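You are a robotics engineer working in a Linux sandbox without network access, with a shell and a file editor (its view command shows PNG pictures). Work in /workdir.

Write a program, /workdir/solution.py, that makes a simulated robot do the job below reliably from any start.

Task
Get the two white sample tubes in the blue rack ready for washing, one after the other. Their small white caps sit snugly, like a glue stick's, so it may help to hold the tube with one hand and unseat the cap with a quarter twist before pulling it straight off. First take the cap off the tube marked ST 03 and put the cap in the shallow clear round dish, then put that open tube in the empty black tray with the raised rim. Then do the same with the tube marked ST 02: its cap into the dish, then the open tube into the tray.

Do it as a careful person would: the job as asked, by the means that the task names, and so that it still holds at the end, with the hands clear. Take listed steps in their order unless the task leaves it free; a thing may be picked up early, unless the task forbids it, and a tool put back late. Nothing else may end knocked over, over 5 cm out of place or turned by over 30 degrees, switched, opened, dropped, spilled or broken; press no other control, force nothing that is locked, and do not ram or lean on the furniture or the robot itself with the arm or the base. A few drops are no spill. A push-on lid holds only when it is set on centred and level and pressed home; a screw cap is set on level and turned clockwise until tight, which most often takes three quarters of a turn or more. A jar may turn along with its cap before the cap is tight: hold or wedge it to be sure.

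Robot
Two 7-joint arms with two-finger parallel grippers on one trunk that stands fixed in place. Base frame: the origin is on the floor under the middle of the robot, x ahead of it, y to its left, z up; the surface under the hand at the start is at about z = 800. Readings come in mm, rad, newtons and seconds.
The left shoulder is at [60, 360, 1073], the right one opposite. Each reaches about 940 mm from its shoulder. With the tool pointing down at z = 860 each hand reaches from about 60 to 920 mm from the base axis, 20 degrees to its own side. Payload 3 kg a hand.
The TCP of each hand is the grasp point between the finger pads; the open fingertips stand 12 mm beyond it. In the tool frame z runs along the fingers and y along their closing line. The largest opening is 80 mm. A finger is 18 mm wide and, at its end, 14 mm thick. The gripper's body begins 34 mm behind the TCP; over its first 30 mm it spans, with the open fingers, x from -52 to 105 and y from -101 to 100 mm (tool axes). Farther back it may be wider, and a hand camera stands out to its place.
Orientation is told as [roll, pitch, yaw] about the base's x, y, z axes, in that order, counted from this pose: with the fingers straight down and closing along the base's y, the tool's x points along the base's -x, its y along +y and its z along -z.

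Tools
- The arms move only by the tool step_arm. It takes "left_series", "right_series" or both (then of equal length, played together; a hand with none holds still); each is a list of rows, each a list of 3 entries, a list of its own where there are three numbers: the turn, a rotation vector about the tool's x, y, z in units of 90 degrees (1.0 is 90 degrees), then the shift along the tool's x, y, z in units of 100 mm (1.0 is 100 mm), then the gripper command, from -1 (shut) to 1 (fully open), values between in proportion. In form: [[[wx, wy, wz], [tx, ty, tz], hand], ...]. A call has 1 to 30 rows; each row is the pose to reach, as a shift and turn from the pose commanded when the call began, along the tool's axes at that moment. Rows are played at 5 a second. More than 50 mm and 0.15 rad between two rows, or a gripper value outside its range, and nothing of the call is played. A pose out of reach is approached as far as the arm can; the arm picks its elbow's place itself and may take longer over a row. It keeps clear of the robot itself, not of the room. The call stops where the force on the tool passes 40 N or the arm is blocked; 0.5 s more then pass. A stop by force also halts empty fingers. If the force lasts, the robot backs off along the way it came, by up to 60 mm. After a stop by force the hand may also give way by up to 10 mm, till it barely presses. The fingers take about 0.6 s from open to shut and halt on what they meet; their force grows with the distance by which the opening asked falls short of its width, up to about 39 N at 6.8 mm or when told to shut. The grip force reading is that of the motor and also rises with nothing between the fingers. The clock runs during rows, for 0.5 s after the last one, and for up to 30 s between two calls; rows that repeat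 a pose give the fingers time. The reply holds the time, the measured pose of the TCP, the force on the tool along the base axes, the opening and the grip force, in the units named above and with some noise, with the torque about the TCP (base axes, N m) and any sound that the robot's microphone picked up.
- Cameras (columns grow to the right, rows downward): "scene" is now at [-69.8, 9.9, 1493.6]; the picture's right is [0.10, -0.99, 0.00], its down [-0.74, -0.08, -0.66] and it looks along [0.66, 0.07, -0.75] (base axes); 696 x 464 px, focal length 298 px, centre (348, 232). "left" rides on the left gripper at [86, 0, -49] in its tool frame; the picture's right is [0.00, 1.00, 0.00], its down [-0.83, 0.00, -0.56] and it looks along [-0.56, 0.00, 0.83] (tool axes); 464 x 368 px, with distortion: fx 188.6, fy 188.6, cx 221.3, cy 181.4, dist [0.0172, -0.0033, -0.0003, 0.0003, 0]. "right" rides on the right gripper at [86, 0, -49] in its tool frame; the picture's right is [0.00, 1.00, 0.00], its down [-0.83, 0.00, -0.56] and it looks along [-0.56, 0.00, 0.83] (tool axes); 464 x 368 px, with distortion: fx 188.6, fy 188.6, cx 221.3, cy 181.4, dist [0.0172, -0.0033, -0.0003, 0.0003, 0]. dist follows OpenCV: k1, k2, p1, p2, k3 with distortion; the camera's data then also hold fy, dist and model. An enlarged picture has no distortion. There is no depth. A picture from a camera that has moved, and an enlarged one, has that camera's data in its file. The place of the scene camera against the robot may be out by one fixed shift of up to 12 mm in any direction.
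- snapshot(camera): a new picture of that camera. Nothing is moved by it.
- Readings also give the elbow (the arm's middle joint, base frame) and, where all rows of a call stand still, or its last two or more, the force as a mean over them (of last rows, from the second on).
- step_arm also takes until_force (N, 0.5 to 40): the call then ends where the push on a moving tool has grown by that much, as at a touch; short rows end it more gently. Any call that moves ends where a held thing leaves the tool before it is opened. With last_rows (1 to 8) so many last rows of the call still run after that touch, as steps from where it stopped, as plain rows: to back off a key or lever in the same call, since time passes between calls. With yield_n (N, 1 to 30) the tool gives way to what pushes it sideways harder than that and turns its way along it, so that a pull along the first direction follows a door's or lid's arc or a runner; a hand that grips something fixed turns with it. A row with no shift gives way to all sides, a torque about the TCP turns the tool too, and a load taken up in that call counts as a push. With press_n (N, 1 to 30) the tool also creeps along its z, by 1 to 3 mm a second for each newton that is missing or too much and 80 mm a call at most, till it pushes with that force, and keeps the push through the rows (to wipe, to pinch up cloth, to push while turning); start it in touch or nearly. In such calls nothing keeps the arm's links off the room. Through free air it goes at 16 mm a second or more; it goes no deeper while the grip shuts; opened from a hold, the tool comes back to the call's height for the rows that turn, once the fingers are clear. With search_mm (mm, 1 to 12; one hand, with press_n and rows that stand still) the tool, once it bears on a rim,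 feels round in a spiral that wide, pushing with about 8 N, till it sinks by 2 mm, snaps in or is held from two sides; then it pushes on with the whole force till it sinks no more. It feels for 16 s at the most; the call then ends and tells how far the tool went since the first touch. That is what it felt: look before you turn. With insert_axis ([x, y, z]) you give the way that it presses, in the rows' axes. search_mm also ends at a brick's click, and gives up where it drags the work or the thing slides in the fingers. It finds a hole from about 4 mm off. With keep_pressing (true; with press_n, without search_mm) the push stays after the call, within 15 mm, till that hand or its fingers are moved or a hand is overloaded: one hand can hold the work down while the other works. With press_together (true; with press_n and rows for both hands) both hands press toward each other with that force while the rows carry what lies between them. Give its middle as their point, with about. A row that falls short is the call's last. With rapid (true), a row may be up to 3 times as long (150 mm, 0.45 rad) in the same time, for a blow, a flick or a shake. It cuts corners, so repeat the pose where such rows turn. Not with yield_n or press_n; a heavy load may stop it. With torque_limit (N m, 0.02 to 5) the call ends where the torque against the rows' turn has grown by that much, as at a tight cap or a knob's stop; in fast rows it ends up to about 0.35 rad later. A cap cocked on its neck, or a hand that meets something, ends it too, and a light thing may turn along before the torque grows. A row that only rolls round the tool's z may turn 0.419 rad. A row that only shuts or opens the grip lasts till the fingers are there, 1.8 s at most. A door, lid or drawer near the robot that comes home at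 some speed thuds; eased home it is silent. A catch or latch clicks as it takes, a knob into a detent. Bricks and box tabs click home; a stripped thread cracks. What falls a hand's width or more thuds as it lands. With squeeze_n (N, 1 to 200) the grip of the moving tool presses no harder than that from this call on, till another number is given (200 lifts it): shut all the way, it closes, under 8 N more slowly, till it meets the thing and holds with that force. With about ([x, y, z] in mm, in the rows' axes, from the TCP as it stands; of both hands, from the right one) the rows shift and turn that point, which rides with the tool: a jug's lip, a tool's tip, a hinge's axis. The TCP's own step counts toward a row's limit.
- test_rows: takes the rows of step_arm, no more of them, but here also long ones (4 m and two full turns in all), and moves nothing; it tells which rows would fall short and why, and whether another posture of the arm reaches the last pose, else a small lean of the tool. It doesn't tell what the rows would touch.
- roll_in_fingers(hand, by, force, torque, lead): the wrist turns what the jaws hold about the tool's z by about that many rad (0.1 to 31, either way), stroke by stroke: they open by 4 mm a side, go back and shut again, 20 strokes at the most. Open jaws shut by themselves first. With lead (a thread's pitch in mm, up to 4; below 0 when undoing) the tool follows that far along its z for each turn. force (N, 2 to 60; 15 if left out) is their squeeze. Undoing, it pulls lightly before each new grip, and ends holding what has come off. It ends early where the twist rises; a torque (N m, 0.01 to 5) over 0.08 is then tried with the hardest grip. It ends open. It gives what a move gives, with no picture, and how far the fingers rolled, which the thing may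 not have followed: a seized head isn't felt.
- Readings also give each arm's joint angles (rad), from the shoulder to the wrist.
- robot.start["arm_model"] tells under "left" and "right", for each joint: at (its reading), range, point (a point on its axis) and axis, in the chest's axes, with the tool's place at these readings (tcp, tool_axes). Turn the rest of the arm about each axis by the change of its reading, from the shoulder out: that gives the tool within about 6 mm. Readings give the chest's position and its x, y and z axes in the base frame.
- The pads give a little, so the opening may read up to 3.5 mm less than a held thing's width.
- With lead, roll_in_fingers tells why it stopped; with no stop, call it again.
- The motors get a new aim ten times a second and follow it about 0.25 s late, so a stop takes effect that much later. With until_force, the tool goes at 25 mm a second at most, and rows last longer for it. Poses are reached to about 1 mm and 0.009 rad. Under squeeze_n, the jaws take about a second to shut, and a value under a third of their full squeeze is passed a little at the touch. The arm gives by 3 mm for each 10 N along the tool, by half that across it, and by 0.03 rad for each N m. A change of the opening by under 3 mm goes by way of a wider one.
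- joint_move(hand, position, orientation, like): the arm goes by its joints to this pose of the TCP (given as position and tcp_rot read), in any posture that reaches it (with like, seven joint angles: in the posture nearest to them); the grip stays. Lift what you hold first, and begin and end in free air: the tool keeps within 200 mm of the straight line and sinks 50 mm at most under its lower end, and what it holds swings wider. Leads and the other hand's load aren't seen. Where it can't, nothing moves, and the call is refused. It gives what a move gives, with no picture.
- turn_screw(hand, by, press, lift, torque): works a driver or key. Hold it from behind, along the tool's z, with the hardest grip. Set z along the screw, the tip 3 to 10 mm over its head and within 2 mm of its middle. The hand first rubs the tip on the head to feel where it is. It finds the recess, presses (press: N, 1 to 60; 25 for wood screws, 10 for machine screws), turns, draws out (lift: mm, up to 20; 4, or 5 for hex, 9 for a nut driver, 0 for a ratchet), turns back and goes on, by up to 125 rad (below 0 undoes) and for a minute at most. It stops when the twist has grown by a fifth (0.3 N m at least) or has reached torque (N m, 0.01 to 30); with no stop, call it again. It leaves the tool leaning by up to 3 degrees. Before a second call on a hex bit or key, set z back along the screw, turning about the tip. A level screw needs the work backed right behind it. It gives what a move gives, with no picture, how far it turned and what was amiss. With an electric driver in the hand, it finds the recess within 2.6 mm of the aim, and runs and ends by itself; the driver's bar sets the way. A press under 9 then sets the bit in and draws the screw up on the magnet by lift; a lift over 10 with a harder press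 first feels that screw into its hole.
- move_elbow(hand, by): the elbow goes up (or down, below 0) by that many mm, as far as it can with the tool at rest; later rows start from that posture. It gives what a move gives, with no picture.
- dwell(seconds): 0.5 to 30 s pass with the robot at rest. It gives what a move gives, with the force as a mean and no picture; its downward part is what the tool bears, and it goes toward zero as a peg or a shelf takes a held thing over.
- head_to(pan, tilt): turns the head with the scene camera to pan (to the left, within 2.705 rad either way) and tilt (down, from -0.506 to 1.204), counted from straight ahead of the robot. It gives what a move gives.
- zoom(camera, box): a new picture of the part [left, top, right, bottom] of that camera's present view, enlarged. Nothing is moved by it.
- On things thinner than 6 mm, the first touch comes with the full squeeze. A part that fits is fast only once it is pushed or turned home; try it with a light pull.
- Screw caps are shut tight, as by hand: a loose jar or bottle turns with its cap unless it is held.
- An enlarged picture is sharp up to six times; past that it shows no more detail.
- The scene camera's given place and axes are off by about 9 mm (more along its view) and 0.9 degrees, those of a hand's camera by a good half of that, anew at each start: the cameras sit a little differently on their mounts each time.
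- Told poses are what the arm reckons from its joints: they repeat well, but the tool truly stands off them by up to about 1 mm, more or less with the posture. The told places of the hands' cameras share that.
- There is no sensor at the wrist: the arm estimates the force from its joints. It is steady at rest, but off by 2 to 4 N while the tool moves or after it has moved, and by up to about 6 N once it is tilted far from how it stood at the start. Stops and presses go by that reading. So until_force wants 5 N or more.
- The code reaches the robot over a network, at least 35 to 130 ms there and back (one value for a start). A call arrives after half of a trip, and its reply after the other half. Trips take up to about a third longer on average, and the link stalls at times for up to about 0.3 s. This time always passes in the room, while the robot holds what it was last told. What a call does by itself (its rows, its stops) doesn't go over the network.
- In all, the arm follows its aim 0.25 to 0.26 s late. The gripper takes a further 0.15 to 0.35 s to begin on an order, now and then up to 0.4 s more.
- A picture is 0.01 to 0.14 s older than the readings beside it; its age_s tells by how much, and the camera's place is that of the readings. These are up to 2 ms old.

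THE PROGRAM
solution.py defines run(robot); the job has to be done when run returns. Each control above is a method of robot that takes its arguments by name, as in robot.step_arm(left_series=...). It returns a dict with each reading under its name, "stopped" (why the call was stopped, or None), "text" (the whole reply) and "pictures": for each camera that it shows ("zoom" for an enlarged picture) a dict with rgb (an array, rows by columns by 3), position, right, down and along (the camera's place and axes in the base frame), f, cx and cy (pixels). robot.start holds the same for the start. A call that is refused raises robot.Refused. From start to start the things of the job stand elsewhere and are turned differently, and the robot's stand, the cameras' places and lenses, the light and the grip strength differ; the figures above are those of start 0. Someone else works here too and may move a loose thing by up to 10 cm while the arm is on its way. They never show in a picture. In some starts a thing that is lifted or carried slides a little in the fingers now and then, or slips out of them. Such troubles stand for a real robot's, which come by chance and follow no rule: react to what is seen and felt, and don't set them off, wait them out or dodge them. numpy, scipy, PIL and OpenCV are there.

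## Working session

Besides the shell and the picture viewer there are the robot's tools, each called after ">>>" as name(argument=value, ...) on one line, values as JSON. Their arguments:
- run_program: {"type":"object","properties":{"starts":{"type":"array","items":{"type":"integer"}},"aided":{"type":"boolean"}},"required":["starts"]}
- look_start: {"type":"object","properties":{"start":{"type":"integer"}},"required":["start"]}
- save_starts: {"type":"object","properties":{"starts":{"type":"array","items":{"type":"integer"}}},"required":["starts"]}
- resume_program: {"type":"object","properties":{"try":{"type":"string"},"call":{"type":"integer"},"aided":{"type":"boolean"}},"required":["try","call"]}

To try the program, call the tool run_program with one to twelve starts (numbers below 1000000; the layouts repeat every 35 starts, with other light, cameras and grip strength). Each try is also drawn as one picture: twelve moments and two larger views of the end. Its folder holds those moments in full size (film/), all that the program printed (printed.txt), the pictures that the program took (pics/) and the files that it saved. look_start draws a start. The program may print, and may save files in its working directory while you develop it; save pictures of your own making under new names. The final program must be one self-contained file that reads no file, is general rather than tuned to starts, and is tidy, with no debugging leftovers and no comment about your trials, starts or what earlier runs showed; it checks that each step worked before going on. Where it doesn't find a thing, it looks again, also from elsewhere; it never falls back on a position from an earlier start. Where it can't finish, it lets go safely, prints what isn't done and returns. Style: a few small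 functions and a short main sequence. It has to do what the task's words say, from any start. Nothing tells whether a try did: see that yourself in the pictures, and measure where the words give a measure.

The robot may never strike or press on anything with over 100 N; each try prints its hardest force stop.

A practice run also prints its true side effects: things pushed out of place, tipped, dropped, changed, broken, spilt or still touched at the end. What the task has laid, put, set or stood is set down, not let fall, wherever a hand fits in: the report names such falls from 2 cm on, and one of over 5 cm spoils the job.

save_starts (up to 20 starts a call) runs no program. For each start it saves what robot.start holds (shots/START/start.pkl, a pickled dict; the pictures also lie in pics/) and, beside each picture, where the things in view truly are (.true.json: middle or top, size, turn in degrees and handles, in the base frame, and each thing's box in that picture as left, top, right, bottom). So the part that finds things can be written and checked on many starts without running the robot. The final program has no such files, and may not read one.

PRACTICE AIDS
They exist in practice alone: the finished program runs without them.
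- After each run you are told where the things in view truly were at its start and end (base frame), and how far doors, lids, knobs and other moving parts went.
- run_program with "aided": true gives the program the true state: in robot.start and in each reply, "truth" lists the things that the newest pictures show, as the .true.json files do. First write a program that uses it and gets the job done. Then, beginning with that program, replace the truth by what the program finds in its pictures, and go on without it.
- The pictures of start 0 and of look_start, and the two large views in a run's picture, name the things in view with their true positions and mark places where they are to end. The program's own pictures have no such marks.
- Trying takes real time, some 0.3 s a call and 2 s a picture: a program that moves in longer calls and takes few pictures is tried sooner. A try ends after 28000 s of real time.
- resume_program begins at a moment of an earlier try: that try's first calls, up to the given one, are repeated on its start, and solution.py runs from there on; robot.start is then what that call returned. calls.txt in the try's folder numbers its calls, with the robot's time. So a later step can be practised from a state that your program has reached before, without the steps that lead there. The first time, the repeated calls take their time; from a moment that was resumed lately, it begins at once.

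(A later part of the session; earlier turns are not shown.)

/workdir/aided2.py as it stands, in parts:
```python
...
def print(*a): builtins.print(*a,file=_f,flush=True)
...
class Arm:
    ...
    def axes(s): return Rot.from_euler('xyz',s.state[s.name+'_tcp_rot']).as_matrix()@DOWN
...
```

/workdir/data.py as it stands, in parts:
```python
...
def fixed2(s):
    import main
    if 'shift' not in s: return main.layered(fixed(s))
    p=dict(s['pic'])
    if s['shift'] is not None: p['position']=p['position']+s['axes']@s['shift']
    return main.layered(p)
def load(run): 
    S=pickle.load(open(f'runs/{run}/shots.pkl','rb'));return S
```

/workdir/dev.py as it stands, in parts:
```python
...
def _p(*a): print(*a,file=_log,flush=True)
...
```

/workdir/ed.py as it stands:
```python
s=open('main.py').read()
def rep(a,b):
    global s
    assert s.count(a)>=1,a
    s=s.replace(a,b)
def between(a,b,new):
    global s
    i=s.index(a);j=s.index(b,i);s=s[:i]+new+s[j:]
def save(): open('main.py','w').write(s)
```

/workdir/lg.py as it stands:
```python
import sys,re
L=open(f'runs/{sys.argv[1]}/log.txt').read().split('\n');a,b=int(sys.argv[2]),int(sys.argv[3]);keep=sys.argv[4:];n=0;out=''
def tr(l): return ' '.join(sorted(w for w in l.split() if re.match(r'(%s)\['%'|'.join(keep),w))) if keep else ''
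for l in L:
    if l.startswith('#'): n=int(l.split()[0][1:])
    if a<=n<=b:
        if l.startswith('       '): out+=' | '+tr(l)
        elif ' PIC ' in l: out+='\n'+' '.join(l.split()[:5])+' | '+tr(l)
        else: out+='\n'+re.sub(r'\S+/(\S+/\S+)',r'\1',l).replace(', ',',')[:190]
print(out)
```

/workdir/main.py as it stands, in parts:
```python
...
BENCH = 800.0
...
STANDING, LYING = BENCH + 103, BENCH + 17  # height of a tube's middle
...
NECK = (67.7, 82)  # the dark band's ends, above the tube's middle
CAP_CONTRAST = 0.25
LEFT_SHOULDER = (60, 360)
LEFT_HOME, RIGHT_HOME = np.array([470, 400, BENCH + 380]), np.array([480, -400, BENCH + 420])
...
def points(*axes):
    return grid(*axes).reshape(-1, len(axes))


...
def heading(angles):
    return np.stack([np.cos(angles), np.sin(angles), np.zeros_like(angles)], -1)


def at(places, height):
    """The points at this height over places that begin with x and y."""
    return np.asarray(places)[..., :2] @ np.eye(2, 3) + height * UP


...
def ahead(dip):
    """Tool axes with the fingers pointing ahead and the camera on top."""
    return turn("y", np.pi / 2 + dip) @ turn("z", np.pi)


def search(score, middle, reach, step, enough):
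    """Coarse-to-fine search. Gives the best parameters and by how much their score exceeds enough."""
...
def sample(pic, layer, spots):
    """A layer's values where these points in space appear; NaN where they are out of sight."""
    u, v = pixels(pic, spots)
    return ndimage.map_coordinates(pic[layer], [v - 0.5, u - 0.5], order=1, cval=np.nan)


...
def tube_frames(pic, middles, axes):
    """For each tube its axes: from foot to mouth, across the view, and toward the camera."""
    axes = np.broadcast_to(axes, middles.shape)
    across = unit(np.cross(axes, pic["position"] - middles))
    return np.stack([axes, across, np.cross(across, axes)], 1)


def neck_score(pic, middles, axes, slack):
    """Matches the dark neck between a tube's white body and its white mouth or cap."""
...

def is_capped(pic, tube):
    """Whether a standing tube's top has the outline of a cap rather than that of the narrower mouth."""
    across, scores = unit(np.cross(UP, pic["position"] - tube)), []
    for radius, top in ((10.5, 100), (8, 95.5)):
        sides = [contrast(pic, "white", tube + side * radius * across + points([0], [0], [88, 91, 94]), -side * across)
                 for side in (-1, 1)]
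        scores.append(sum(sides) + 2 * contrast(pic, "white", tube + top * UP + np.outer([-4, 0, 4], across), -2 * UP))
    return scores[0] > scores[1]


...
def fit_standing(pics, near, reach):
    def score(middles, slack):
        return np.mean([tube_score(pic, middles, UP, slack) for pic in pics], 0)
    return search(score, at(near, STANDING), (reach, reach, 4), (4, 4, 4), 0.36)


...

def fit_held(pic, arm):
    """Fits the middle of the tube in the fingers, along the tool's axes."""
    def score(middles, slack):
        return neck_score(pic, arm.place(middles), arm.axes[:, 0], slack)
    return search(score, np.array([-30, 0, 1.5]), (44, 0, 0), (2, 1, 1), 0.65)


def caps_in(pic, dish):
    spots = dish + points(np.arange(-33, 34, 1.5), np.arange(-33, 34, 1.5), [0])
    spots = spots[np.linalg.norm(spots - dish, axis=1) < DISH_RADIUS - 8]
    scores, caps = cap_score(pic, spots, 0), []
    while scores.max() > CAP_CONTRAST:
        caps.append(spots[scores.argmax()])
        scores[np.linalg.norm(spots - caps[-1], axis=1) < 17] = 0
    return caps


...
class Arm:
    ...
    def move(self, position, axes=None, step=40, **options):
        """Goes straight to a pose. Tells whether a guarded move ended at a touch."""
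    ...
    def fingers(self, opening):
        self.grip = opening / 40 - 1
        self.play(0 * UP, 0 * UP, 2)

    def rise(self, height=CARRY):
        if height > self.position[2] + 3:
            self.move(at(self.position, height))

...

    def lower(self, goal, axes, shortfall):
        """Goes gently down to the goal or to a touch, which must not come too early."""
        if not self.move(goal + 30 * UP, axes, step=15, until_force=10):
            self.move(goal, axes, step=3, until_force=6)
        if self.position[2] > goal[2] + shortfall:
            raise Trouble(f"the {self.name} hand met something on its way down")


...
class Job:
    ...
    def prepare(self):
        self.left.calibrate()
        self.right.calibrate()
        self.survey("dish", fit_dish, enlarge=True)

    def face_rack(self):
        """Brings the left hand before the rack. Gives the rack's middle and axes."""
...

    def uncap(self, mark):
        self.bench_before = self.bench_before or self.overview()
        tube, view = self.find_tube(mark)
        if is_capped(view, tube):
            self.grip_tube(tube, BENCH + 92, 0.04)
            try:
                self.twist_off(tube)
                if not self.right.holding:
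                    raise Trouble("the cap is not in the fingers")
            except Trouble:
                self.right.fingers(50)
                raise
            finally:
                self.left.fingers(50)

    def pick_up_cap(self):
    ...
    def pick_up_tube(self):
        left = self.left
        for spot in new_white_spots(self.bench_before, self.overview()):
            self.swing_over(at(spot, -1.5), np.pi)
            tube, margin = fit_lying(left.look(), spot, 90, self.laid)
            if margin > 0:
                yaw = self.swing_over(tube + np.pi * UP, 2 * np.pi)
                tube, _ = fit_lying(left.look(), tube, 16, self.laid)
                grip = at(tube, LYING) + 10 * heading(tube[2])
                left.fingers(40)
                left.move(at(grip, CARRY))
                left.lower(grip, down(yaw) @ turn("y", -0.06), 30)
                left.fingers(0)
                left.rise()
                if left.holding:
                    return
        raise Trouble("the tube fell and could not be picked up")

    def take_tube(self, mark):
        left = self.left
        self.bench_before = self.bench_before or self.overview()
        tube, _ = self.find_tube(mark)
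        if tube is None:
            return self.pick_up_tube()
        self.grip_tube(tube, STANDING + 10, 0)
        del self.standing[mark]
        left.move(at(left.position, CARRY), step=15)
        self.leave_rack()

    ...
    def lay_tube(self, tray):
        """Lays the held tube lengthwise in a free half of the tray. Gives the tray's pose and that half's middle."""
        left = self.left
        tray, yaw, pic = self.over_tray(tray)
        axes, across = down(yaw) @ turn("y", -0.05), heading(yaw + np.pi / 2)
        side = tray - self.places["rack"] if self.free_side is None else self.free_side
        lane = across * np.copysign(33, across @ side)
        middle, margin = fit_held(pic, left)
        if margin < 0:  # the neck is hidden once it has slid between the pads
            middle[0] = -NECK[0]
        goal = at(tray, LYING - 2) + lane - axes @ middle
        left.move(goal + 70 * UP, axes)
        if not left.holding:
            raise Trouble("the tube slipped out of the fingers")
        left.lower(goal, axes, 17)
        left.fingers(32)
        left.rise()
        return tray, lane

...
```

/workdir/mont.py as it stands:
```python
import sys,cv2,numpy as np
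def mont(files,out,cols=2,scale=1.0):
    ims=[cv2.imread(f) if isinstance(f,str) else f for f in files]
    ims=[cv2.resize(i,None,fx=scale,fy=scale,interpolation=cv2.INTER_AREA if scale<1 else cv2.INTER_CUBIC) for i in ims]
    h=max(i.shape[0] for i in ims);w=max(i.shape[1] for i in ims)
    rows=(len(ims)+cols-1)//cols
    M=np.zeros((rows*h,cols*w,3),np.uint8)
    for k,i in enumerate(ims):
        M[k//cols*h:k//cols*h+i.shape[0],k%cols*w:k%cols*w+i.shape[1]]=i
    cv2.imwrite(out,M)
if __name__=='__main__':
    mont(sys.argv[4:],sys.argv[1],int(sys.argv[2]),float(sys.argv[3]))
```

```bash
cd /workdir && cat > t20.py <<'E'
from data import *
import main,pickle
from main import *
D=[s for s in pickle.load(open('held.pkl','rb')) if s['pos'][2]<950]
class A: 
    def __init__(s,d): s.position=d['pos'];s.axes=d['axes'];s.width=d['width']
    def place(s,p): return s.position+p@s.axes.T
def v0(pic,arm,lo=-74,hi=14): 
    return search(lambda m,k:neck_score(pic,arm.place(m),arm.axes[:,0],k),np.array([(lo+hi)/2,0,1.5]),((hi-lo)/2,0,0),(2,1,1),0)
def v1(pic,arm,lo=-58,hi=14): 
    return search(lambda m,k:neck_score(pic,arm.place(m),arm.axes[:,0],k),np.array([(lo+hi)/2,0,0]),((hi-lo)/2,0,10),(2,1,2),0)
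def band(pic,arm,m,k):
    mid=arm.place(m);fr=tube_frames(pic,mid,arm.axes[:,0]);ang=np.linspace(-.9,.9,7)
    def reg(hs,r): return sample(pic,'light',mid[:,None]+np.array([[h,r*np.sin(a),r*np.cos(a)] for h in hs for a in ang])@fr)
    body,neck,mouth=reg([56,59,62,65],9.5),reg([70,73,76,79],8.5),reg([84,87,90,93],8)
    return np.nan_to_num(np.minimum(np.percentile(body,15,1),np.percentile(mouth,15,1))-np.percentile(neck,60,1))
def v2(pic,arm,lo=-58,hi=14): 
    return search(partial(band,pic,arm),np.array([(lo+hi)/2,0,0]),((hi-lo)/2,0,10),(2,1,2),0)
for f in(v0,v1,v2):
    R=[]
    for s in D:
        p=fixed2(s);a=A(s);x=s['c'][0]
        b,q=f(p,a,x-10,x+10);fl=[f(p,a,lo,hi) for lo,hi in((-58,x-18),(x+18,14)) if hi>lo+2];fb,fq=max(fl,key=lambda t:t[1])
        R.append((b[0]-x,q,fq,x,b[2]-(s['c'][2]-75*np.cos(np.radians(s['tilt'])))))
        if q-fq<.25 or x<-20: print(f.__name__,s['run'],s['i'],x.round(),s['tilt'],b.round(),round(q,2),fb.round(),round(fq,2))
    R=np.array(R);G=R[R[:,3]>-60];print(f.__name__,'min',G.min(0).round(2),'max',R.max(0).round(2),'sd',G.std(0).round(2))
E
python t20.py
```

```text
v0 019_start35 27 -49.0 90 [-45.   0.   2.] 0.89 [3. 0. 2.] 0.63
v0 022_start38 28 -8.0 87 [-7.  0.  2.] 0.91 [-58.   0.   2.] 0.7
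v0 022_start42 51 -67.0 88 [-72.   0.   2.] 0.53 [-41.   0.   2.] 0.48
v0 024_start50 35 -33.0 85 [-35.   0.   2.] 0.88 [5. 0. 2.] 0.52
v0 027_start50 35 -38.0 90 [-37.   0.   2.] 0.87 [7. 0. 2.] 0.45
v0 027_start53 45 -10.0 83 [-18.   0.   2.] 0.39 [-28.   0.   2.] 0.58
v0 027_start53 47 -10.0 83 [-18.   0.   2.] 0.37 [-28.   0.   2.] 0.52
v0 027_start53 49 -10.0 83 [-18.   0.   2.] 0.38 [-28.   0.   2.] 0.58
v0 027_start54 54 -47.0 88 [-45.   0.   2.] 0.8 [14.  0.  2.] 0.37
v0 027_start54 55 -47.0 88 [-46.   0.   2.] 0.83 [8. 0. 2.] 0.46
v0 028_start70 53 -43.0 90 [-40.   0.   2.] 0.78 [6. 0. 2.] 0.56
v0 028_start71 37 -10.0 83 [-13.   0.   2.] 0.62 [12.  0.  2.] 0.39
v0 028_start71 39 -10.0 83 [-13.   0.   2.] 0.62 [12.  0.  2.] 0.38
v0 min [ -8.38   0.37   0.1  -49.05  -6.68] max [ 3.88  0.96  0.7  -7.78 15.32] sd [2.37 0.12 0.11 7.75 4.03]
v1 019_start35 27 -49.0 90 [-46.   0.   2.] 0.9 [ 3.  0. -3.] 0.68
v1 019_start40 33 -10.0 78 [-13.   0. -10.] 0.8 [-48.   0. -10.] 0.56
v1 022_start38 28 -8.0 87 [-8.  0.  2.] 0.91 [-56.   0.   0.] 0.73
v1 022_start38 47 -8.0 90 [-5.  0. -1.] 0.89 [-45.   0. -10.] 0.74
v1 022_start41 28 -10.0 90 [-9.  0.  2.] 0.9 [-58.   0.  -2.] 0.67
v1 022_start42 32 -8.0 90 [-7.  0.  4.] 0.96 [-44.   0.  -8.] 0.71
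v1 022_start42 51 -67.0 88 [-61.   0.  -5.] 0.57 [6. 0. 9.] 0.65
v1 023_start36 35 -11.0 90 [-7.  0. -2.] 0.81 [-48.   0.  -9.] 0.69
v1 023_start36 56 -11.0 89 [-9.  0. -2.] 0.83 [-55.   0.  -5.] 0.7
v1 023_start36 57 -12.0 89 [-9.  0. -2.] 0.83 [-55.   0.  -5.] 0.69
v1 023_start45 35 -9.0 90 [-9.  0.  1.] 0.92 [-58.   0.  -7.] 0.73
v1 024_start50 35 -33.0 85 [-35.   0.   1.] 0.88 [ 7.  0. 10.] 0.69
v1 027_start50 35 -38.0 90 [-35.   0.   0.] 0.88 [ 7.  0. 10.] 0.66
v1 027_start53 43 -10.0 85 [-11.   0. -10.] 0.82 [-30.   0.   9.] 0.64
v1 027_start53 45 -10.0 83 [-14.   0.  -8.] 0.79 [-33.   0.   7.] 0.62
v1 027_start53 47 -10.0 83 [-13.   0.  -9.] 0.79 [-31.   0.   5.] 0.61
v1 027_start53 49 -10.0 83 [-15.   0.  -7.] 0.79 [-30.   0.   4.] 0.61
v1 027_start54 54 -47.0 88 [-43.   0.   0.] 0.81 [13.  0. -5.] 0.52
v1 027_start54 55 -47.0 88 [-44.   0.   0.] 0.84 [10.  0.  7.] 0.63
v1 028_start53 35 -11.0 90 [-8.  0.  0.] 0.86 [-49.   0.  -8.] 0.68
v1 028_start53 36 -11.0 90 [-8.  0. -2.] 0.85 [-49.   0.  -9.] 0.66
v1 028_start53 54 -14.0 90 [-11.   0.  -3.] 0.88 [-58.   0.  -6.] 0.77
v1 028_start58 35 -10.0 90 [-8.  0.  1.] 0.82 [-49.   0.  -8.] 0.57
v1 028_start70 53 -43.0 90 [-40.   0.   1.] 0.79 [ 7.  0. -3.] 0.59
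v1 028_start71 35 -10.0 90 [-9.  0.  1.] 0.66 [-49.   0.  -8.] 0.67
v1 028_start71 37 -10.0 83 [-11.   0.  -4.] 0.78 [-58.   0.  -5.] 0.61
v1 028_start71 39 -10.0 83 [-11.   0.  -5.] 0.78 [-58.   0.  -5.] 0.6
v1 028_start71 41 -10.0 83 [-11.   0.  -5.] 0.77 [-58.   0.  -4.] 0.6
v1 028_start71 43 -10.0 83 [-11.   0.  -4.] 0.78 [-58.   0.  -4.] 0.59
v1 028_start72 53 -11.0 91 [-7.  0. -1.] 0.9 [-47.   0.  -8.] 0.67
v1 028_start73 35 -10.0 90 [-8.  0.  1.] 0.87 [-51.   0.  -5.] 0.7
v1 028_start73 53 -9.0 90 [-8.  0.  0.] 0.87 [-57.   0.  -2.] 0.78
v1 min [ -4.87   0.66   0.37 -49.05  -6.48] max [ 6.62  0.96  0.78 -7.78  5.98] sd [1.61 0.05 0.07 7.75 2.09]
v2 019_start35 27 -49.0 90 [-52.   0.  10.] 0.68 [1. 0. 8.] 0.12
v2 022_start42 51 -67.0 88 [-64.   0.  -3.] 0.79 [-49.   0. -10.] 0.19
v2 024_start50 35 -33.0 85 [-37.   0.   5.] 0.91 [-57.   0.  -6.] 0.74
v2 027_start50 35 -38.0 90 [-46.   0.  10.] 0.91 [-58.   0.  -8.] 0.42
v2 027_start54 54 -47.0 88 [-53.   0.   8.] 0.75 [  3.   0. -10.] 0.0
v2 027_start54 55 -47.0 88 [-56.   0.   9.] 0.82 [  3.   0. -10.] 0.0
v2 028_start70 53 -43.0 90 [-51.   0.  10.] 0.73 [ -1.   0. -10.] 0.0
v2 028_start71 39 -10.0 83 [-11.   0.  -7.] 0.53 [-56.   0.  -5.] 0.3
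v2 028_start71 41 -10.0 83 [-15.   0.  -1.] 0.54 [-58.   0.  -4.] 0.3
v2 min [ -8.38   0.52   0.   -49.05  -5.64] max [ 3.75  1.61  0.74 -7.78  7.83] sd [2.42 0.24 0.17 7.75 2.73]
```

```bash
cd /workdir && cat > t21.py <<'E'
exec(open('t20.py').read().split('def v0')[0])
def mk(pn,prior,zr,cl):
  def f(pic,arm,lo=-70,hi=6):
    def score(m,k):
        mid=arm.place(m);fr=tube_frames(pic,mid,arm.axes[:,0])
        body,neck,mouth=[sample(pic,'light',mid[:,None]+points(h+np.arange(0,10,3),[-6,-4,-2,0,2,4,6],[7])@fr) for h in(56,70,84)]
        return np.clip(np.nan_to_num(np.minimum(np.percentile(body,15,1),np.percentile(mouth,15,1))-np.percentile(neck,pn,1)),0,cl)-prior*abs(m[:,0]+10)
    return search(score,np.array([(lo+hi)/2,0,zr[0]]),((hi-lo)/2,0,zr[1]),(2,1,2),0)
  return f
for cfg in((60,0,(-2,6),9),(50,0,(-2,6),9),(50,.005,(-2,6),9),(50,.005,(-1,4),9),(50,.005,(0,0),9),(35,.005,(-1,4),9)):
    f=mk(*cfg);R=[]
    for s in D:
        p=fixed2(s);a=A(s);x=s['c'][0]
        b,q=f(p,a,x-12,x+12);fl=[f(p,a,lo,hi) for lo,hi in((-70,x-18),(x+18,6)) if hi>lo+2];fb,fq=max(fl,key=lambda t:t[1])
        R.append((b[0]-x,q,fq,q-fq))
        if q-fq<.3 or x<-20: print('  ',s['run'],s['i'],x.round(),s['tilt'],b.round(),round(q,2),fb.round(),round(fq,2))
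    R=np.array(R);print(cfg,'min',R.min(0).round(2),'max',R.max(0).round(2),'sd',R.std(0).round(2))
E
python t21.py
```

```text
   019_start35 27 -49.0 90 [-47.   0.   4.] 0.59 [-70.   0.  -8.] 0.0
   022_start42 51 -67.0 88 [-62.   0.  -4.] 0.56 [-48.   0.   4.] 0.29
   023_start36 35 -11.0 90 [-11.   0.   0.] 0.73 [-68.   0.   1.] 0.55
   024_start50 35 -33.0 85 [-35.   0.   2.] 0.91 [-66.   0.  -0.] 0.32
   027_start50 35 -38.0 90 [-40.   0.   4.] 0.95 [-57.   0.  -8.] 0.29
   027_start54 54 -47.0 88 [-50.   0.   4.] 0.72 [-70.   0.  -8.] 0.0
   027_start54 55 -47.0 88 [-50.   0.   4.] 0.77 [-70.   0.  -8.] 0.0
   028_start53 35 -11.0 90 [-9.  0.  4.] 0.83 [-60.   0.  -3.] 0.54
   028_start53 36 -11.0 90 [-8.  0.  1.] 0.8 [-54.   0.  -6.] 0.56
   028_start70 53 -43.0 90 [-43.   0.   3.] 0.77 [-67.   0.   1.] 0.13
   028_start71 35 -10.0 90 [-9.  0.  3.] 0.52 [-68.   0.   2.] 0.45
   028_start71 37 -10.0 83 [-13.   0.  -3.] 0.46 [-62.   0.  -2.] 0.36
   028_start71 39 -10.0 83 [-15.   0.  -2.] 0.49 [-62.   0.  -2.] 0.44
   028_start71 41 -10.0 83 [-10.   0.  -6.] 0.45 [-52.   0.  -7.] 0.34
   028_start71 43 -10.0 83 [-16.   0.  -0.] 0.58 [-62.   0.  -1.] 0.37
(60, 0, (-2, 6), 9) min [-7.25  0.45  0.    0.06] max [5.5  1.57 0.72 1.43] sd [2.26 0.26 0.18 0.32]
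   019_start35 27 -49.0 90 [-45.   0.   2.] 0.63 [-70.   0.  -8.] 0.0
   022_start42 51 -67.0 88 [-62.   0.  -4.] 0.58 [-48.   0.   4.] 0.41
   023_start36 35 -11.0 90 [-11.   0.   0.] 0.82 [-68.   0.   1.] 0.61
   024_start50 35 -33.0 85 [-38.   0.   4.] 1.05 [-56.   0.  -6.] 0.48
   027_start50 35 -38.0 90 [-40.   0.   4.] 1.0 [-57.   0.  -8.] 0.45
   027_start54 54 -47.0 88 [-49.   0.   4.] 0.74 [-70.   0.  -8.] 0.0
   027_start54 55 -47.0 88 [-50.   0.   4.] 0.81 [-70.   0.  -8.] 0.0
   028_start53 35 -11.0 90 [-9.  0.  4.] 0.93 [-57.   0.  -4.] 0.66
   028_start53 36 -11.0 90 [-9.  0.  4.] 0.93 [-54.   0.  -6.] 0.65
   028_start70 53 -43.0 90 [-45.   0.   4.] 0.87 [-64.   0.  -2.] 0.26
   028_start71 35 -10.0 90 [-12.   0.   4.] 0.66 [-59.   0.  -2.] 0.83
   028_start71 37 -10.0 83 [-9.  0. -6.] 0.58 [-51.   0.  -7.] 0.43
   028_start71 39 -10.0 83 [-19.   0.   4.] 0.68 [-62.   0.  -2.] 0.5
   028_start71 43 -10.0 83 [-19.   0.   4.] 0.65 [-62.   0.  -1.] 0.46
(50, 0, (-2, 6), 9) min [-9.25  0.58  0.   -0.16] max [5.5  1.62 0.88 1.62] sd [2.65 0.25 0.21 0.32]
   019_start35 27 -49.0 90 [-45.   0.   2.] 0.45 [-10.   0.  -8.] -0.0
   022_start42 51 -67.0 88 [-62.   0.  -4.] 0.32 [-48.   0.   4.] 0.22
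   024_start50 35 -33.0 85 [-37.   0.   3.] 0.92 [-56.   0.  -6.] 0.25
   027_start50 35 -38.0 90 [-40.   0.   4.] 0.85 [-57.   0.  -8.] 0.22
   027_start54 54 -47.0 88 [-49.   0.   3.] 0.55 [-10.   0.  -8.] -0.0
   027_start54 55 -47.0 88 [-50.   0.   4.] 0.61 [-10.   0.  -8.] -0.0
   028_start70 53 -43.0 90 [-42.   0.   2.] 0.71 [-10.   0.  -8.] -0.0
   028_start71 35 -10.0 90 [-9.  0. -2.] 0.58 [-59.   0.  -2.] 0.58
(50, 0.005, (-2, 6), 9) min [-9.12  0.32 -0.11 -0.  ] max [5.5  1.62 0.65 1.7 ] sd [2.38 0.28 0.2  0.34]
   019_start35 27 -49.0 90 [-45.   0.   2.] 0.45 [-10.   0.  -5.] -0.0
   022_start42 51 -67.0 88 [-62.   0.  -4.] 0.32 [-35.   0.  -5.] 0.15
   024_start50 35 -33.0 85 [-37.   0.   3.] 0.92 [-59.   0.  -4.] 0.24
   027_start50 35 -38.0 90 [-39.   0.   3.] 0.84 [-62.   0.  -5.] 0.17
   027_start54 54 -47.0 88 [-47.   0.   2.] 0.56 [-10.   0.  -5.] -0.0
   027_start54 55 -47.0 88 [-49.   0.   3.] 0.56 [-10.   0.  -5.] -0.0
   028_start70 53 -43.0 90 [-42.   0.   2.] 0.71 [-10.   0.  -5.] -0.0
   028_start71 35 -10.0 90 [-11.   0.   1.] 0.59 [-59.   0.  -2.] 0.58
(50, 0.005, (-1, 4), 9) min [-1.162e+01  3.200e-01 -1.000e-01  1.000e-02] max [5.5  1.62 0.64 1.7 ] sd [2.77 0.29 0.18 0.34]
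   019_start35 27 -49.0 90 [-43.   0.   0.] 0.44 [-10.   0.   0.] -0.0
   019_start40 33 -10.0 78 [-20.   0.   0.] 0.21 [-28.   0.   0.] -0.09
   022_start42 51 -67.0 88 [-72.   0.   0.] 0.26 [-10.   0.   0.] -0.0
   024_start50 35 -33.0 85 [-33.   0.   0.] 0.85 [-66.   0.   0.] 0.12
   027_start50 35 -38.0 90 [-36.   0.   0.] 0.77 [-70.   0.   0.] 0.05
   027_start53 47 -10.0 83 [-22.   0.   0.] 0.17 [-28.   0.   0.] -0.09
   027_start53 49 -10.0 83 [-22.   0.   0.] 0.2 [-28.   0.   0.] -0.09
   027_start54 54 -47.0 88 [-43.   0.   0.] 0.36 [-10.   0.   0.] -0.0
   027_start54 55 -47.0 88 [-43.   0.   0.] 0.42 [-10.   0.   0.] -0.0
   028_start70 53 -43.0 90 [-39.   0.   0.] 0.68 [-10.   0.   0.] -0.0
(50, 0.005, (0, 0), 9) min [-12.     0.17  -0.11   0.26] max [6.12 1.53 0.57 1.6 ] sd [3.2  0.33 0.15 0.35]
   019_start35 27 -49.0 90 [-46.   0.   3.] 0.57 [-10.   0.  -5.] -0.0
   022_start42 51 -67.0 88 [-62.   0.  -4.] 0.47 [-34.   0.  -4.] 0.42
   024_start50 35 -33.0 85 [-37.   0.   3.] 1.07 [-61.   0.  -3.] 0.4
   027_start50 35 -38.0 90 [-34.   0.  -0.] 1.02 [-60.   0.  -5.] 0.34
   027_start54 54 -47.0 88 [-48.   0.   3.] 0.69 [-21.   0.   3.] 0.3
   027_start54 55 -47.0 88 [-49.   0.   3.] 0.65 [-10.   0.  -5.] -0.0
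   028_start70 53 -43.0 90 [-40.   0.   1.] 0.76 [-62.   0.  -2.] 0.29
   028_start71 35 -10.0 90 [-11.   0.   3.] 0.86 [-56.   0.  -4.] 0.83
(35, 0.005, (-1, 4), 9) min [-11.     0.47  -0.09   0.03] max [5.5  1.77 0.83 1.76] sd [2.62 0.28 0.23 0.36]
```

```bash
cd /workdir && python - <<'E'
from ed import *
between('def fit_held','def caps_in','''def fit_held(pic, arm):
    """Fits the middle of the tube in the fingers, along the tool's axes; it may have slid toward its foot."""
    def score(middles, _):
        return band_score(pic, arm.place(middles), arm.axes[:, 0]) - 0.005 * abs(middles[:, 0] + GRIP_ABOVE_MIDDLE)
    return search(score, np.array([-32, 0, -2]), (38, 0, 6), (2, 1, 2), 0.4)


''')
rep('''def is_capped(''','''def band_score(pic, middles, axes):
    """Matches the neck from close up, where it may have a highlight: most of it is darker than body and mouth."""
    frames = tube_frames(pic, middles, axes)
    patch = points(np.arange(0, 10, 3), np.arange(-6, 7, 2), [7])
    body, neck, mouth = [sample(pic, "light", middles[:, None] + (patch + [height, 0, 0]) @ frames)
                         for height in (NECK[0] - 12, NECK[0] + 2, NECK[1] + 2)]
    white = np.minimum(np.percentile(body, 15, 1), np.percentile(mouth, 15, 1))
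    return np.nan_to_num(np.tanh(3 * (white - np.percentile(neck, 60, 1))))


def is_capped(''')
rep('''CAP_CONTRAST = 0.25
''','''GRIP_ABOVE_MIDDLE = 10
CAP_CONTRAST = 0.25
''')
rep("at(tube, LYING) + 10 * heading","at(tube, LYING) + GRIP_ABOVE_MIDDLE * heading")
rep("STANDING + 10, 0)","STANDING + GRIP_ABOVE_MIDDLE, 0)")
rep('''        if margin < 0:  # the neck is hidden once it has slid between the pads
            middle[0] = -NECK[0]
        goal = at(tray, LYING - 2) + lane - axes @ middle
''','''        along = middle[0] if margin > 0 else -NECK[0]  # the neck is hidden once it has slid between the pads
        goal = at(tray, LYING - 3) + lane - along * axes[:, 0]
''')
rep("def lower(self, goal, axes, shortfall):","def lower(self, goal, axes, shortfall, touch=6):")
rep("step=3, until_force=6)","step=3, until_force=touch)")
rep("left.lower(goal, axes, 17)","left.lower(goal, axes, 17, touch=12)  # firmly enough to level a tube that hangs askew in the fingers")
save()
E
cat > t22.py <<'E'
exec(open('t20.py').read().split('def v0')[0])
R=[]
for s in pickle.load(open('held.pkl','rb')):
    b,q=fit_held(fixed2(s),A(s));x=s['c'][0];R.append((b[0]-x,q))
    if abs(b[0]-x)>4 or q<.4: print(s['run'],s['i'],x.round(),s['tilt'],b.round(),round(q,2))
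R=np.array(R);print(len(R),R.min(0),R.max(0),R.std(0))
E
python t22.py
```

```text
019_start35 26 -49.0 90 [-47.   0.   3.] 0.35
019_start35 27 -49.0 90 [-47.   0.   4.] 0.36
019_start40 32 -9.0 78 [-15.   0.  -7.] 0.56
019_start40 33 -10.0 78 [-14.   0.  -8.] 0.57
022_start42 51 -67.0 88 [-58.   0.  -6.] 0.28
024_start50 35 -33.0 85 [-28.   0.  -4.] 0.48
027_start50 35 -38.0 90 [-31.   0.  -3.] 0.47
027_start53 45 -10.0 83 [-16.   0.  -8.] 0.57
027_start53 47 -10.0 83 [-16.   0.  -8.] 0.57
027_start53 49 -10.0 83 [-16.   0.  -8.] 0.57
027_start54 54 -47.0 88 [-46.   0.   2.] 0.39
027_start54 55 -47.0 88 [-49.   0.   3.] 0.38
028_start70 53 -43.0 90 [-36.   0.  -2.] 0.44
028_start71 39 -10.0 83 [-14.   0.  -2.] 0.48
028_start71 41 -10.0 83 [-15.   0.  -1.] 0.49
028_start71 43 -10.0 83 [-16.   0.  -0.] 0.51
028_start76 53 -16.0 90 [-11.   0.  -5.] 0.59
120 [-6.06998594  0.27616643] [9.80762083 0.59986762] [2.29499378 0.05617898]
```

```bash
cd /workdir && python - <<'E'
from ed import *
rep('''    def score(middles, _):
        return band_score(pic, arm.place(middles), arm.axes[:, 0]) - 0.005 * abs(middles[:, 0] + GRIP_ABOVE_MIDDLE)
''','''    def score(middles, slack):
        slide = abs(middles[:, 0] + GRIP_ABOVE_MIDDLE)
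        return band_score(pic, arm.place(middles), arm.axes[:, 0]) - 0.0025 * slack * slide
''')
save()
E
python t22.py; python sm.py 028_start75; python lg.py 028_start75 140 175 tube cap rack | cut -c1-270
```

```text
019_start40 32 -9.0 78 [-15.   0.  -7.] 0.58
019_start40 33 -10.0 78 [-15.   0.  -7.] 0.59
022_start42 51 -67.0 88 [-60.   0.  -5.] 0.5
027_start53 45 -10.0 83 [-16.   0.  -8.] 0.59
027_start53 47 -10.0 83 [-16.   0.  -8.] 0.59
027_start53 49 -10.0 83 [-17.   0.  -8.] 0.59
028_start71 39 -10.0 83 [-14.   0.  -2.] 0.5
028_start71 41 -10.0 83 [-15.   0.  -1.] 0.52
028_start71 43 -10.0 83 [-16.   0.  -0.] 0.54
028_start76 53 -16.0 90 [-12.   0.  -3.] 0.59
120 [-6.83658801  0.47766302] [7.80762083 0.59986762] [2.09779204 0.02181765]
== 028_start75 g 22.5  tubes [-38, 0]z817 [39, -1]z817 caps r13z813t0 r15z813t0 moved rack13 dish1 tray0  
      #160 172.9 right uncap/twist_off  [688.3, -151.4, 1016.6] F [1.5, -2.3, -9.2] w 23.5 22.3  STOP stopped in row 3 (right hand): the force on the tool passed its limit at 40 N (the readings are from aft
      #160 TROUBLE stopped in row 3 (right hand): the force on the tool passed its limit at 40 N (the readings are from after the stop); the commanded pose is no

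#140 PIC 39 scene face_rack/survey/overview | cap[689,-150,995]/-79/0 tube[460,-20,817]/8/94 tube[689,-150,903]/-79/0
   FIT fit_rack [691.0,-138.25,-1.53] 0.09
#141 146.7 left face_rack/jump joint_move [520.4,-78.4,1060.1] F [0.9,-2.6,-1.5] w 32.1 0.1 q[0.8,0.1,0.0,2.1,-1.6,0.7,-1.1]  | cap[680,-347,813]/-89/0 cap[689,-150,995]/-79/0 rack[684,-117,819]/-88/0 tube[460,-20,817]/8/94 tube[689,-150,903]/-79/0
#142 148.0 left face_rack/fingers  [520.9,-78.1,1060.3] F [1.2,-3.3,-1.8] w 50.2 0.0 q[0.8,0.1,0.0,2.1,-1.6,0.7,-1.1]  | cap[680,-347,813]/-89/0 cap[689,-150,995]/-79/0 rack[684,-117,819]/-88/0 tube[460,-20,817]/8/94 tube[689,-150,903]/-79/0
#143 PIC 40 left uncap/find_tube/face_rack | cap[680,-347,813]/-89/0 cap[689,-150,995]/-79/0 rack[684,-117,819]/-88/0 tube[460,-20,817]/8/94 tube[689,-150,903]/-79/0
   FIT fit_rack [680.5,-119.5,-1.55] 0.22
#144 149.9 left inspect/views_of  [602.8,-84.1,920.5] F [1.0,-1.2,-1.7] w 50.2 0.0 q[0.9,0.6,-0.0,2.0,-2.2,1.2,-0.4]  | cap[680,-347,813]/-89/0 cap[689,-150,995]/-79/0 rack[684,-117,819]/-88/0 tube[460,-20,817]/8/94 tube[689,-150,903]/-79/0
#145 PIC 41 left find_tube/inspect/views_of | cap[680,-347,813]/-89/0 cap[689,-150,995]/-79/0 rack[684,-117,819]/-88/0 tube[460,-20,817]/8/94 tube[689,-150,903]/-79/0
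#147 151.3 left inspect/views_of  [601.8,-169.1,919.7] F [2.6,-0.9,-3.1] w 50.2 0.1 q[0.9,0.8,0.0,1.7,-2.1,1.2,-0.6]  | cap[680,-347,813]/-89/0 cap[689,-150,995]/-79/0 rack[684,-117,819]/-88/0 tube[460,-20,817]/8/94 tube[689,-150,903]/-79/0
#148 PIC 42 left find_tube/inspect/views_of | cap[680,-347,813]/-89/0 cap[689,-150,995]/-79/0 rack[684,-117,819]/-88/0 tube[460,-20,817]/8/94 tube[689,-150,903]/-79/0
   FIT fit_standing [687.35,-150.31,902.5] 0.19
   FIT fit_standing [687.35,-150.31,902.5] 0.21
   FIT is_capped 1.0
#150 153.7 left uncap/grip_tube  [684.8,-149.5,891.8] F [2.1,-1.6,-1.9] w 50.2 0.0 q[0.8,0.9,-0.0,1.5,-2.1,1.1,-0.6]  | cap[680,-347,813]/-89/0 cap[689,-150,995]/-79/0 rack[684,-117,819]/-88/0 tube[460,-20,817]/8/94 tube[689,-150,903]/-79/0
#151 155.3 left grip_tube/fingers  [684.6,-149.7,891.6] F [2.3,-2.6,-3.0] w 19.4 22.0 q[0.8,0.9,-0.0,1.5,-2.1,1.1,-0.6]  | cap[680,-347,813]/-89/0 cap[689,-150,995]/-79/0 rack[684,-117,819]/-88/0 tube[460,-20,817]/8/94 tube[689,-150,903]/-79/0
#152 157.2 right twist_off/fingers  [479.5,-401.6,1219.0] F [-0.8,0.4,0.9] w 49.6 0.1   | cap[680,-347,813]/-89/0 cap[689,-150,995]/-79/0 rack[684,-117,819]/-88/0 tube[460,-20,817]/8/94 tube[689,-150,903]/-79/0
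#153 159.6 right uncap/twist_off  [687.9,-200.0,1129.0] F [-0.2,-0.5,0.0] w 49.6 0.2   | cap[680,-347,813]/-89/0 cap[689,-149,995]/-79/0 rack[684,-117,819]/-88/0 tube[460,-20,817]/8/94 tube[689,-149,903]/-79/0
#154 160.8 right uncap/twist_off  [686.8,-149.5,1050.4] F [-0.7,-0.6,0.3] w 49.6 0.1   | cap[680,-347,813]/-89/0 cap[689,-150,995]/-79/0 rack[684,-117,819]/-88/0 tube[460,-20,817]/8/94 tube[689,-150,903]/-79/0
#155 162.6 right uncap/twist_off  [687.5,-150.3,987.8] F [0.6,-0.9,0.4] w 49.6 0.0   | cap[680,-347,813]/-89/0 cap[689,-150,995]/-79/0 rack[684,-117,819]/-88/0 tube[460,-20,817]/8/94 tube[689,-150,903]/-79/0
#156 164.1 right twist_off/fingers  [687.7,-150.5,988.2] F [0.3,-0.5,1.1] w 23.1 21.8   | cap[680,-347,813]/-89/0 cap[689,-149,995]/-79/1 rack[684,-117,819]/-88/0 tube[460,-20,817]/8/94 tube[689,-150,904]/-79/0
#157 167.9 right uncap/twist_off  [687.6,-151.1,988.4] F [-0.8,-1.8,-0.7] w 23.6 21.8   | cap[680,-347,813]/-89/0 cap[686,-148,995]/7/2 rack[684,-117,819]/-88/0 tube[460,-20,817]/8/94 tube[688,-149,904]/-67/2
#158 170.4 right uncap/twist_off  [687.3,-151.0,1001.1] F [-0.6,-2.7,-21.1] w 23.5 21.3   | cap[680,-347,813]/-89/0 cap[686,-148,1008]/6/3 rack[687,-118,819]/-88/0 tube[460,-20,817]/8/94 tube[690,-150,916]/-67/3
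#159 171.6 right uncap/twist_off  [687.9,-151.0,1004.4] F [-0.6,-2.5,-21.3] w 23.5 22.0   | cap[680,-347,813]/-89/0 cap[686,-148,1011]/6/3 rack[687,-118,819]/-88/0 tube[460,-20,817]/8/94 tube[691,-150,919]/-67/3
#160 172.9 right uncap/twist_off  [688.3,-151.4,1016.6] F [1.5,-2.3,-9.2] w 23.5 22.3  STOP stopped in row 3 (right hand): the force on the tool passed its limit at 40 N (the readings are fr | cap[680,-347,813]/-89/0 cap[687,-148,1023]/6/4 rack[688,-119,819]/-87/0 tube[
TROUBLE stopped in row 3 (right hand): the force on the tool passed its limit at 40 N (the readings are from after the stop); the commanded pose is now the measured one
#161 174.9 right uncap/fingers  [688.1,-151.3,1016.1] F [-0.2,-0.4,0.3] w 50.5 0.0   | cap[680,-347,813]/-89/0 cap[686,-149,1017]/6/3 rack[689,-119,819]/-87/0 tube[460,-20,817]/8/94 tube[691,-150,926]/-67/3
#162 176.3 left uncap/fingers  [687.6,-150.8,906.2] F [2.3,-1.5,-4.4] w 50.3 0.1 q[0.8,0.9,-0.0,1.5,-2.1,1.1,-0.6]  | cap[680,-347,813]/-89/0 cap[694,-151,995]/6/1 rack[689,-119,819]/-87/0 tube[460,-20,817]/8/94 tube[694,-152,904]/-67/1
#163 177.2 right park/rise  [688.2,-152.2,1054.8] F [0.8,-0.9,-0.3] w 50.5 0.0   | cap[680,-347,813]/-89/0 cap[695,-152,995]/6/0 rack[689,-119,819]/-87/0 tube[460,-20,817]/8/94 tube[695,-152,903]/-67/0
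#164 181.3 right overview/park  [479.9,-399.5,1220.7] F [0.5,-0.6,0.7] w 50.5 0.0   | cap[680,-347,813]/-89/0 cap[695,-152,995]/6/0 rack[689,-119,819]/-87/0 tube[460,-20,817]/8/94 tube[695,-152,903]/-67/0
#165 182.9 left park_left/leave_rack  [565.7,-150.4,921.7] F [3.2,-1.5,-4.1] w 50.3 0.1 q[1.0,0.7,0.0,1.8,-2.1,1.2,-0.5]  | cap[680,-347,813]/-89/0 cap[695,-152,995]/6/0 rack[689,-119,819]/-87/0 tube[460,-20,817]/8/94 tube[695,-152,903]/-67/0
#166 184.6 left park_left/leave_rack  [521.0,-79.6,1059.3] F [0.1,-3.4,-4.0] w 50.3 0.1 q[0.8,0.1,0.1,2.1,-1.6,0.7,-1.1]  | cap[680,-347,813]/-89/0 cap[695,-152,995]/6/0 rack[689,-119,819]/-87/0 tube[460,-20,817]/8/94 tube[695,-152,903]/-67/0
#167 187.4 left park_left/jump joint_move [469.8,399.9,1179.7] F [0.0,-2.1,-0.6] w 50.3 0.0 q[-0.1,-0.5,-0.0,2.3,-0.0,1.3,-1.6]  | cap[695,-152,995]/6/0 tube[460,-20,817]/8/94 tube[695,-152,903]/-67/0
#168 188.5 right survey/overview head_to [479.9,-399.5,1221.2] F [0.6,0.5,0.3] w 50.5 0.0   | cap[695,-152,995]/6/0 tube[460,-20,817]/8/94 tube[695,-152,903]/-67/0
#169 PIC 43 scene face_rack/survey/overview | cap[695,-152,995]/6/0 tube[460,-20,817]/8/94 tube[695,-152,903]/-67/0
   FIT fit_rack [696.25,-139.75,-1.51] 0.09
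#170 192.4 left face_rack/jump joint_move [526.0,-80.1,1060.2] F [0.6,-2.2,-0.5] w 50.3 0.0 q[0.8,0.1,0.1,2.1,-1.6,0.7,-1.1]  | cap[680,-347,813]/-89/0 cap[695,-152,995]/6/0 rack[689,-119,819]/-87/0 tube[460,-20,817]/8/94 tube[695,-152,903]/-67/0
#171 193.3 left face_rack/fingers  [526.2,-79.6,1060.3] F [0.7,-2.4,-0.1] w 50.3 0.0 q[0.8,0.1,0.1,2.1,-1.6,0.7,-1.1]  | cap[680,-347,813]/-89/0 cap[695,-152,995]/6/0 rack[689,-119,819]/-87/0 tube[460,-20,817]/8/94 tube[695,-152,903]/-67/0
#172 PIC 44 left uncap/find_tube/face_rack | cap[680,-347,813]/-89/0 cap[695,-152,995]/6/0 rack[689,-119,819]/-87/0 tube[460,-20,817]/8/94 tube[695,-152,903]/-67/0
   FIT fit_rack [684.25,-121.0,-1.53] 0.21
#173 195.2 left inspect/views_of  [606.5,-85.4,920.1] F [-0.6,-1.6,-3.7] w 50.3 0.0 q[0.9,0.6,-0.0,1.9,-2.2,1.2,-0.4]  | cap[680,-347,813]/-89/0 cap[695,-152,995]/6/0 rack[689,-119,819]/-87/0 tube[460,-20,817]/8/94 tube[695,-152,903]/-67/0
#174 PIC 45 left find_tube/inspect/views_of | cap[680,-347,813]/-89/0 cap[695,-152,995]/6/0 rack[689,-119,819]/-87/0 tube[460,-20,817]/8/94 tube[695,-152,903]/-67/0
```

```bash
cd /workdir && cat > exp.py <<'E'

def run(robot):
    job=Job(robot);job.prepare();rack,axes=job.face_rack();L=job.left
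    for y in (100,-60):
        L.move(at(rack,BENCH+140)+[-100,y,0],ahead(.04))
        L.move(at(rack,BENCH+95)+[-100,y,0],ahead(.04),step=10)
        L.move(at(rack,BENCH+50)+[-100,y,0],ahead(.04),step=2,until_force=6)
        print(L.position)
        L.rise(BENCH+140)
E
cat main.py exp.py dev.py > solution.py
```

```text
(no output)
```

>>> run_program(starts=[71,74], aided=true)

```text
start 71: the program ran to its end; ended at 35 s after 37 calls; force stops 0; side effects: none; picture: runs/029_start71/film.png
truly, at the start (base frame, mm): sample tube middle [734.0, -164.0, 903.0], turned -105.0 degrees; petri dish middle [629.0, -284.0, 807.0], turned 114.0 degrees; black tube tray top [509.0, 359.0, 802.0], turned -111.0 degrees; sample tube middle [734.0, -98.0, 903.0], turned -80.0 degrees; tube cap middle [734.0, -164.0, 995.0], turned -105.0 degrees; tube cap middle [734.0, -98.0, 995.0], turned -80.0 degrees; black tube tray middle [509.0, 359.0, 812.0], turned -111.0 degrees
truly, at the end (base frame, mm): sample tube middle [734.0, -164.0, 903.0], turned -105.0 degrees; petri dish middle [629.0, -284.0, 807.0], turned 114.0 degrees; black tube tray top [509.0, 359.0, 802.0], turned -111.0 degrees; sample tube middle [734.0, -98.0, 903.0], turned -80.0 degrees; tube cap middle [734.0, -98.0, 995.0], turned -80.0 degrees; tube cap middle [734.0, -164.0, 995.0], turned -105.0 degrees; blue tube rack middle [730.0, -65.0, 819.0], turned -90.0 degrees; tester power switch middle [936.0, -303.0, 891.0], turned to -0.0 degrees (shut 0.0, open 18.0); grey rock core middle [745.0, -501.0, 809.0], turned -90.0 degrees; crust crumb middle [705.0, 259.0, 804.0], turned -71.0 degrees; crust crumb middle [755.0, 247.0, 803.0], turned 88.0 degrees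; crust crumb middle [764.0, 262.0, 803.0], turned 82.0 degrees; crust crumb middle [719.0, 287.0, 804.0], turned -37.0 degrees
truly, parts that move: tester power switch turns from 0 (shut) to 18 (open) degrees: -0 at the start, -0 to -0 on the way, -0 at the end
[631.8  34.4 850.1]
[ 631.3 -124.8  850.1]

start 74: the program ran to its end; ended at 36 s after 37 calls; force stops 0; side effects: none; picture: runs/029_start74/film.png
truly, at the start (base frame, mm): sample tube middle [634.0, -164.0, 903.0], turned -105.0 degrees; petri dish middle [363.0, -413.0, 807.0], turned -27.0 degrees; black tube tray top [391.0, 301.0, 802.0], turned 7.0 degrees; sample tube middle [634.0, -98.0, 903.0], turned -80.0 degrees; tube cap middle [634.0, -164.0, 995.0], turned -105.0 degrees; tube cap middle [634.0, -98.0, 995.0], turned -80.0 degrees; crust crumb middle [619.0, 287.0, 804.0], turned -37.0 degrees; blue tube rack middle [630.0, -65.0, 819.0], turned -90.0 degrees; crust crumb middle [684.0, 298.0, 804.0], turned 28.0 degrees
truly, at the end (base frame, mm): sample tube middle [634.0, -164.0, 903.0], turned -105.0 degrees; petri dish middle [363.0, -413.0, 807.0], turned -27.0 degrees; black tube tray top [391.0, 301.0, 802.0], turned 7.0 degrees; sample tube middle [634.0, -98.0, 903.0], turned -80.0 degrees; tube cap middle [634.0, -98.0, 995.0], turned -80.0 degrees; tube cap middle [634.0, -164.0, 995.0], turned -105.0 degrees; blue tube rack middle [630.0, -65.0, 819.0], turned -90.0 degrees; tester power switch middle [836.0, -303.0, 891.0], turned to -0.0 degrees (shut 0.0, open 18.0); crust crumb middle [714.0, 188.0, 803.0], turned -87.0 degrees; grey rock core middle [645.0, -501.0, 809.0], turned -90.0 degrees; crust crumb middle [735.0, 209.0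, 801.0], turned 26.0 degrees; crust crumb middle [605.0, 259.0, 804.0], turned -71.0 degrees; crust crumb middle [655.0, 247.0, 803.0], turned 88.0 degrees; crust crumb middle [664.0, 262.0, 803.0], turned 82.0 degrees; crust crumb middle [619.0, 287.0, 804.0], turned -37.0 degrees; brown rock core middle [645.0, -541.0, 809.0], turned -90.0 degrees
truly, parts that move: tester power switch turns from 0 (shut) to 18 (open) degrees: -0 at the start, -0 to -0 on the way, -0 at the end
[528.8  32.8 850.5]
[ 528.1 -128.   850.6]
```

```bash
cd /workdir && python - <<'E'
from ed import *
rep('''            finally:
                self.left.fingers(50)
''','''            finally:
                self.reseat_tube()
''')
rep('''    def uncap(self, mark):''','''    def reseat_tube(self):
        """Stands the tube in its socket before letting go, since the pull may have drawn it up."""
        self.left.move(at(self.left.position, BENCH + 82), step=3, until_force=8)
        self.left.fingers(50)

    def uncap(self, mark):''')
save()
E
cat > fault.py <<'E'

_rng=np.random.default_rng()
_sv=Job.survey;_cnt={}
def _sv2(s,name,*a,**k):
    r=_sv(s,name,*a,**k);_cnt[name]=n=_cnt.get(name,0)+1
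    if (name,n) in(('dish',1),('tray',1),('rack',2),('rack',5)):
        an=_rng.uniform(0,6.28);d=_rng.uniform(40,100)*heading(np.float64(an))
        if name!='dish': d[2]=_rng.uniform(-.3,.3)
        r=r+d;s.places[name]=r;_p('TROUBLE injected',name,d.round(1))
    return r
Job.survey=_sv2
E
cat main.py dev.py fault.py > solution.py
```

```text
(no output)
```

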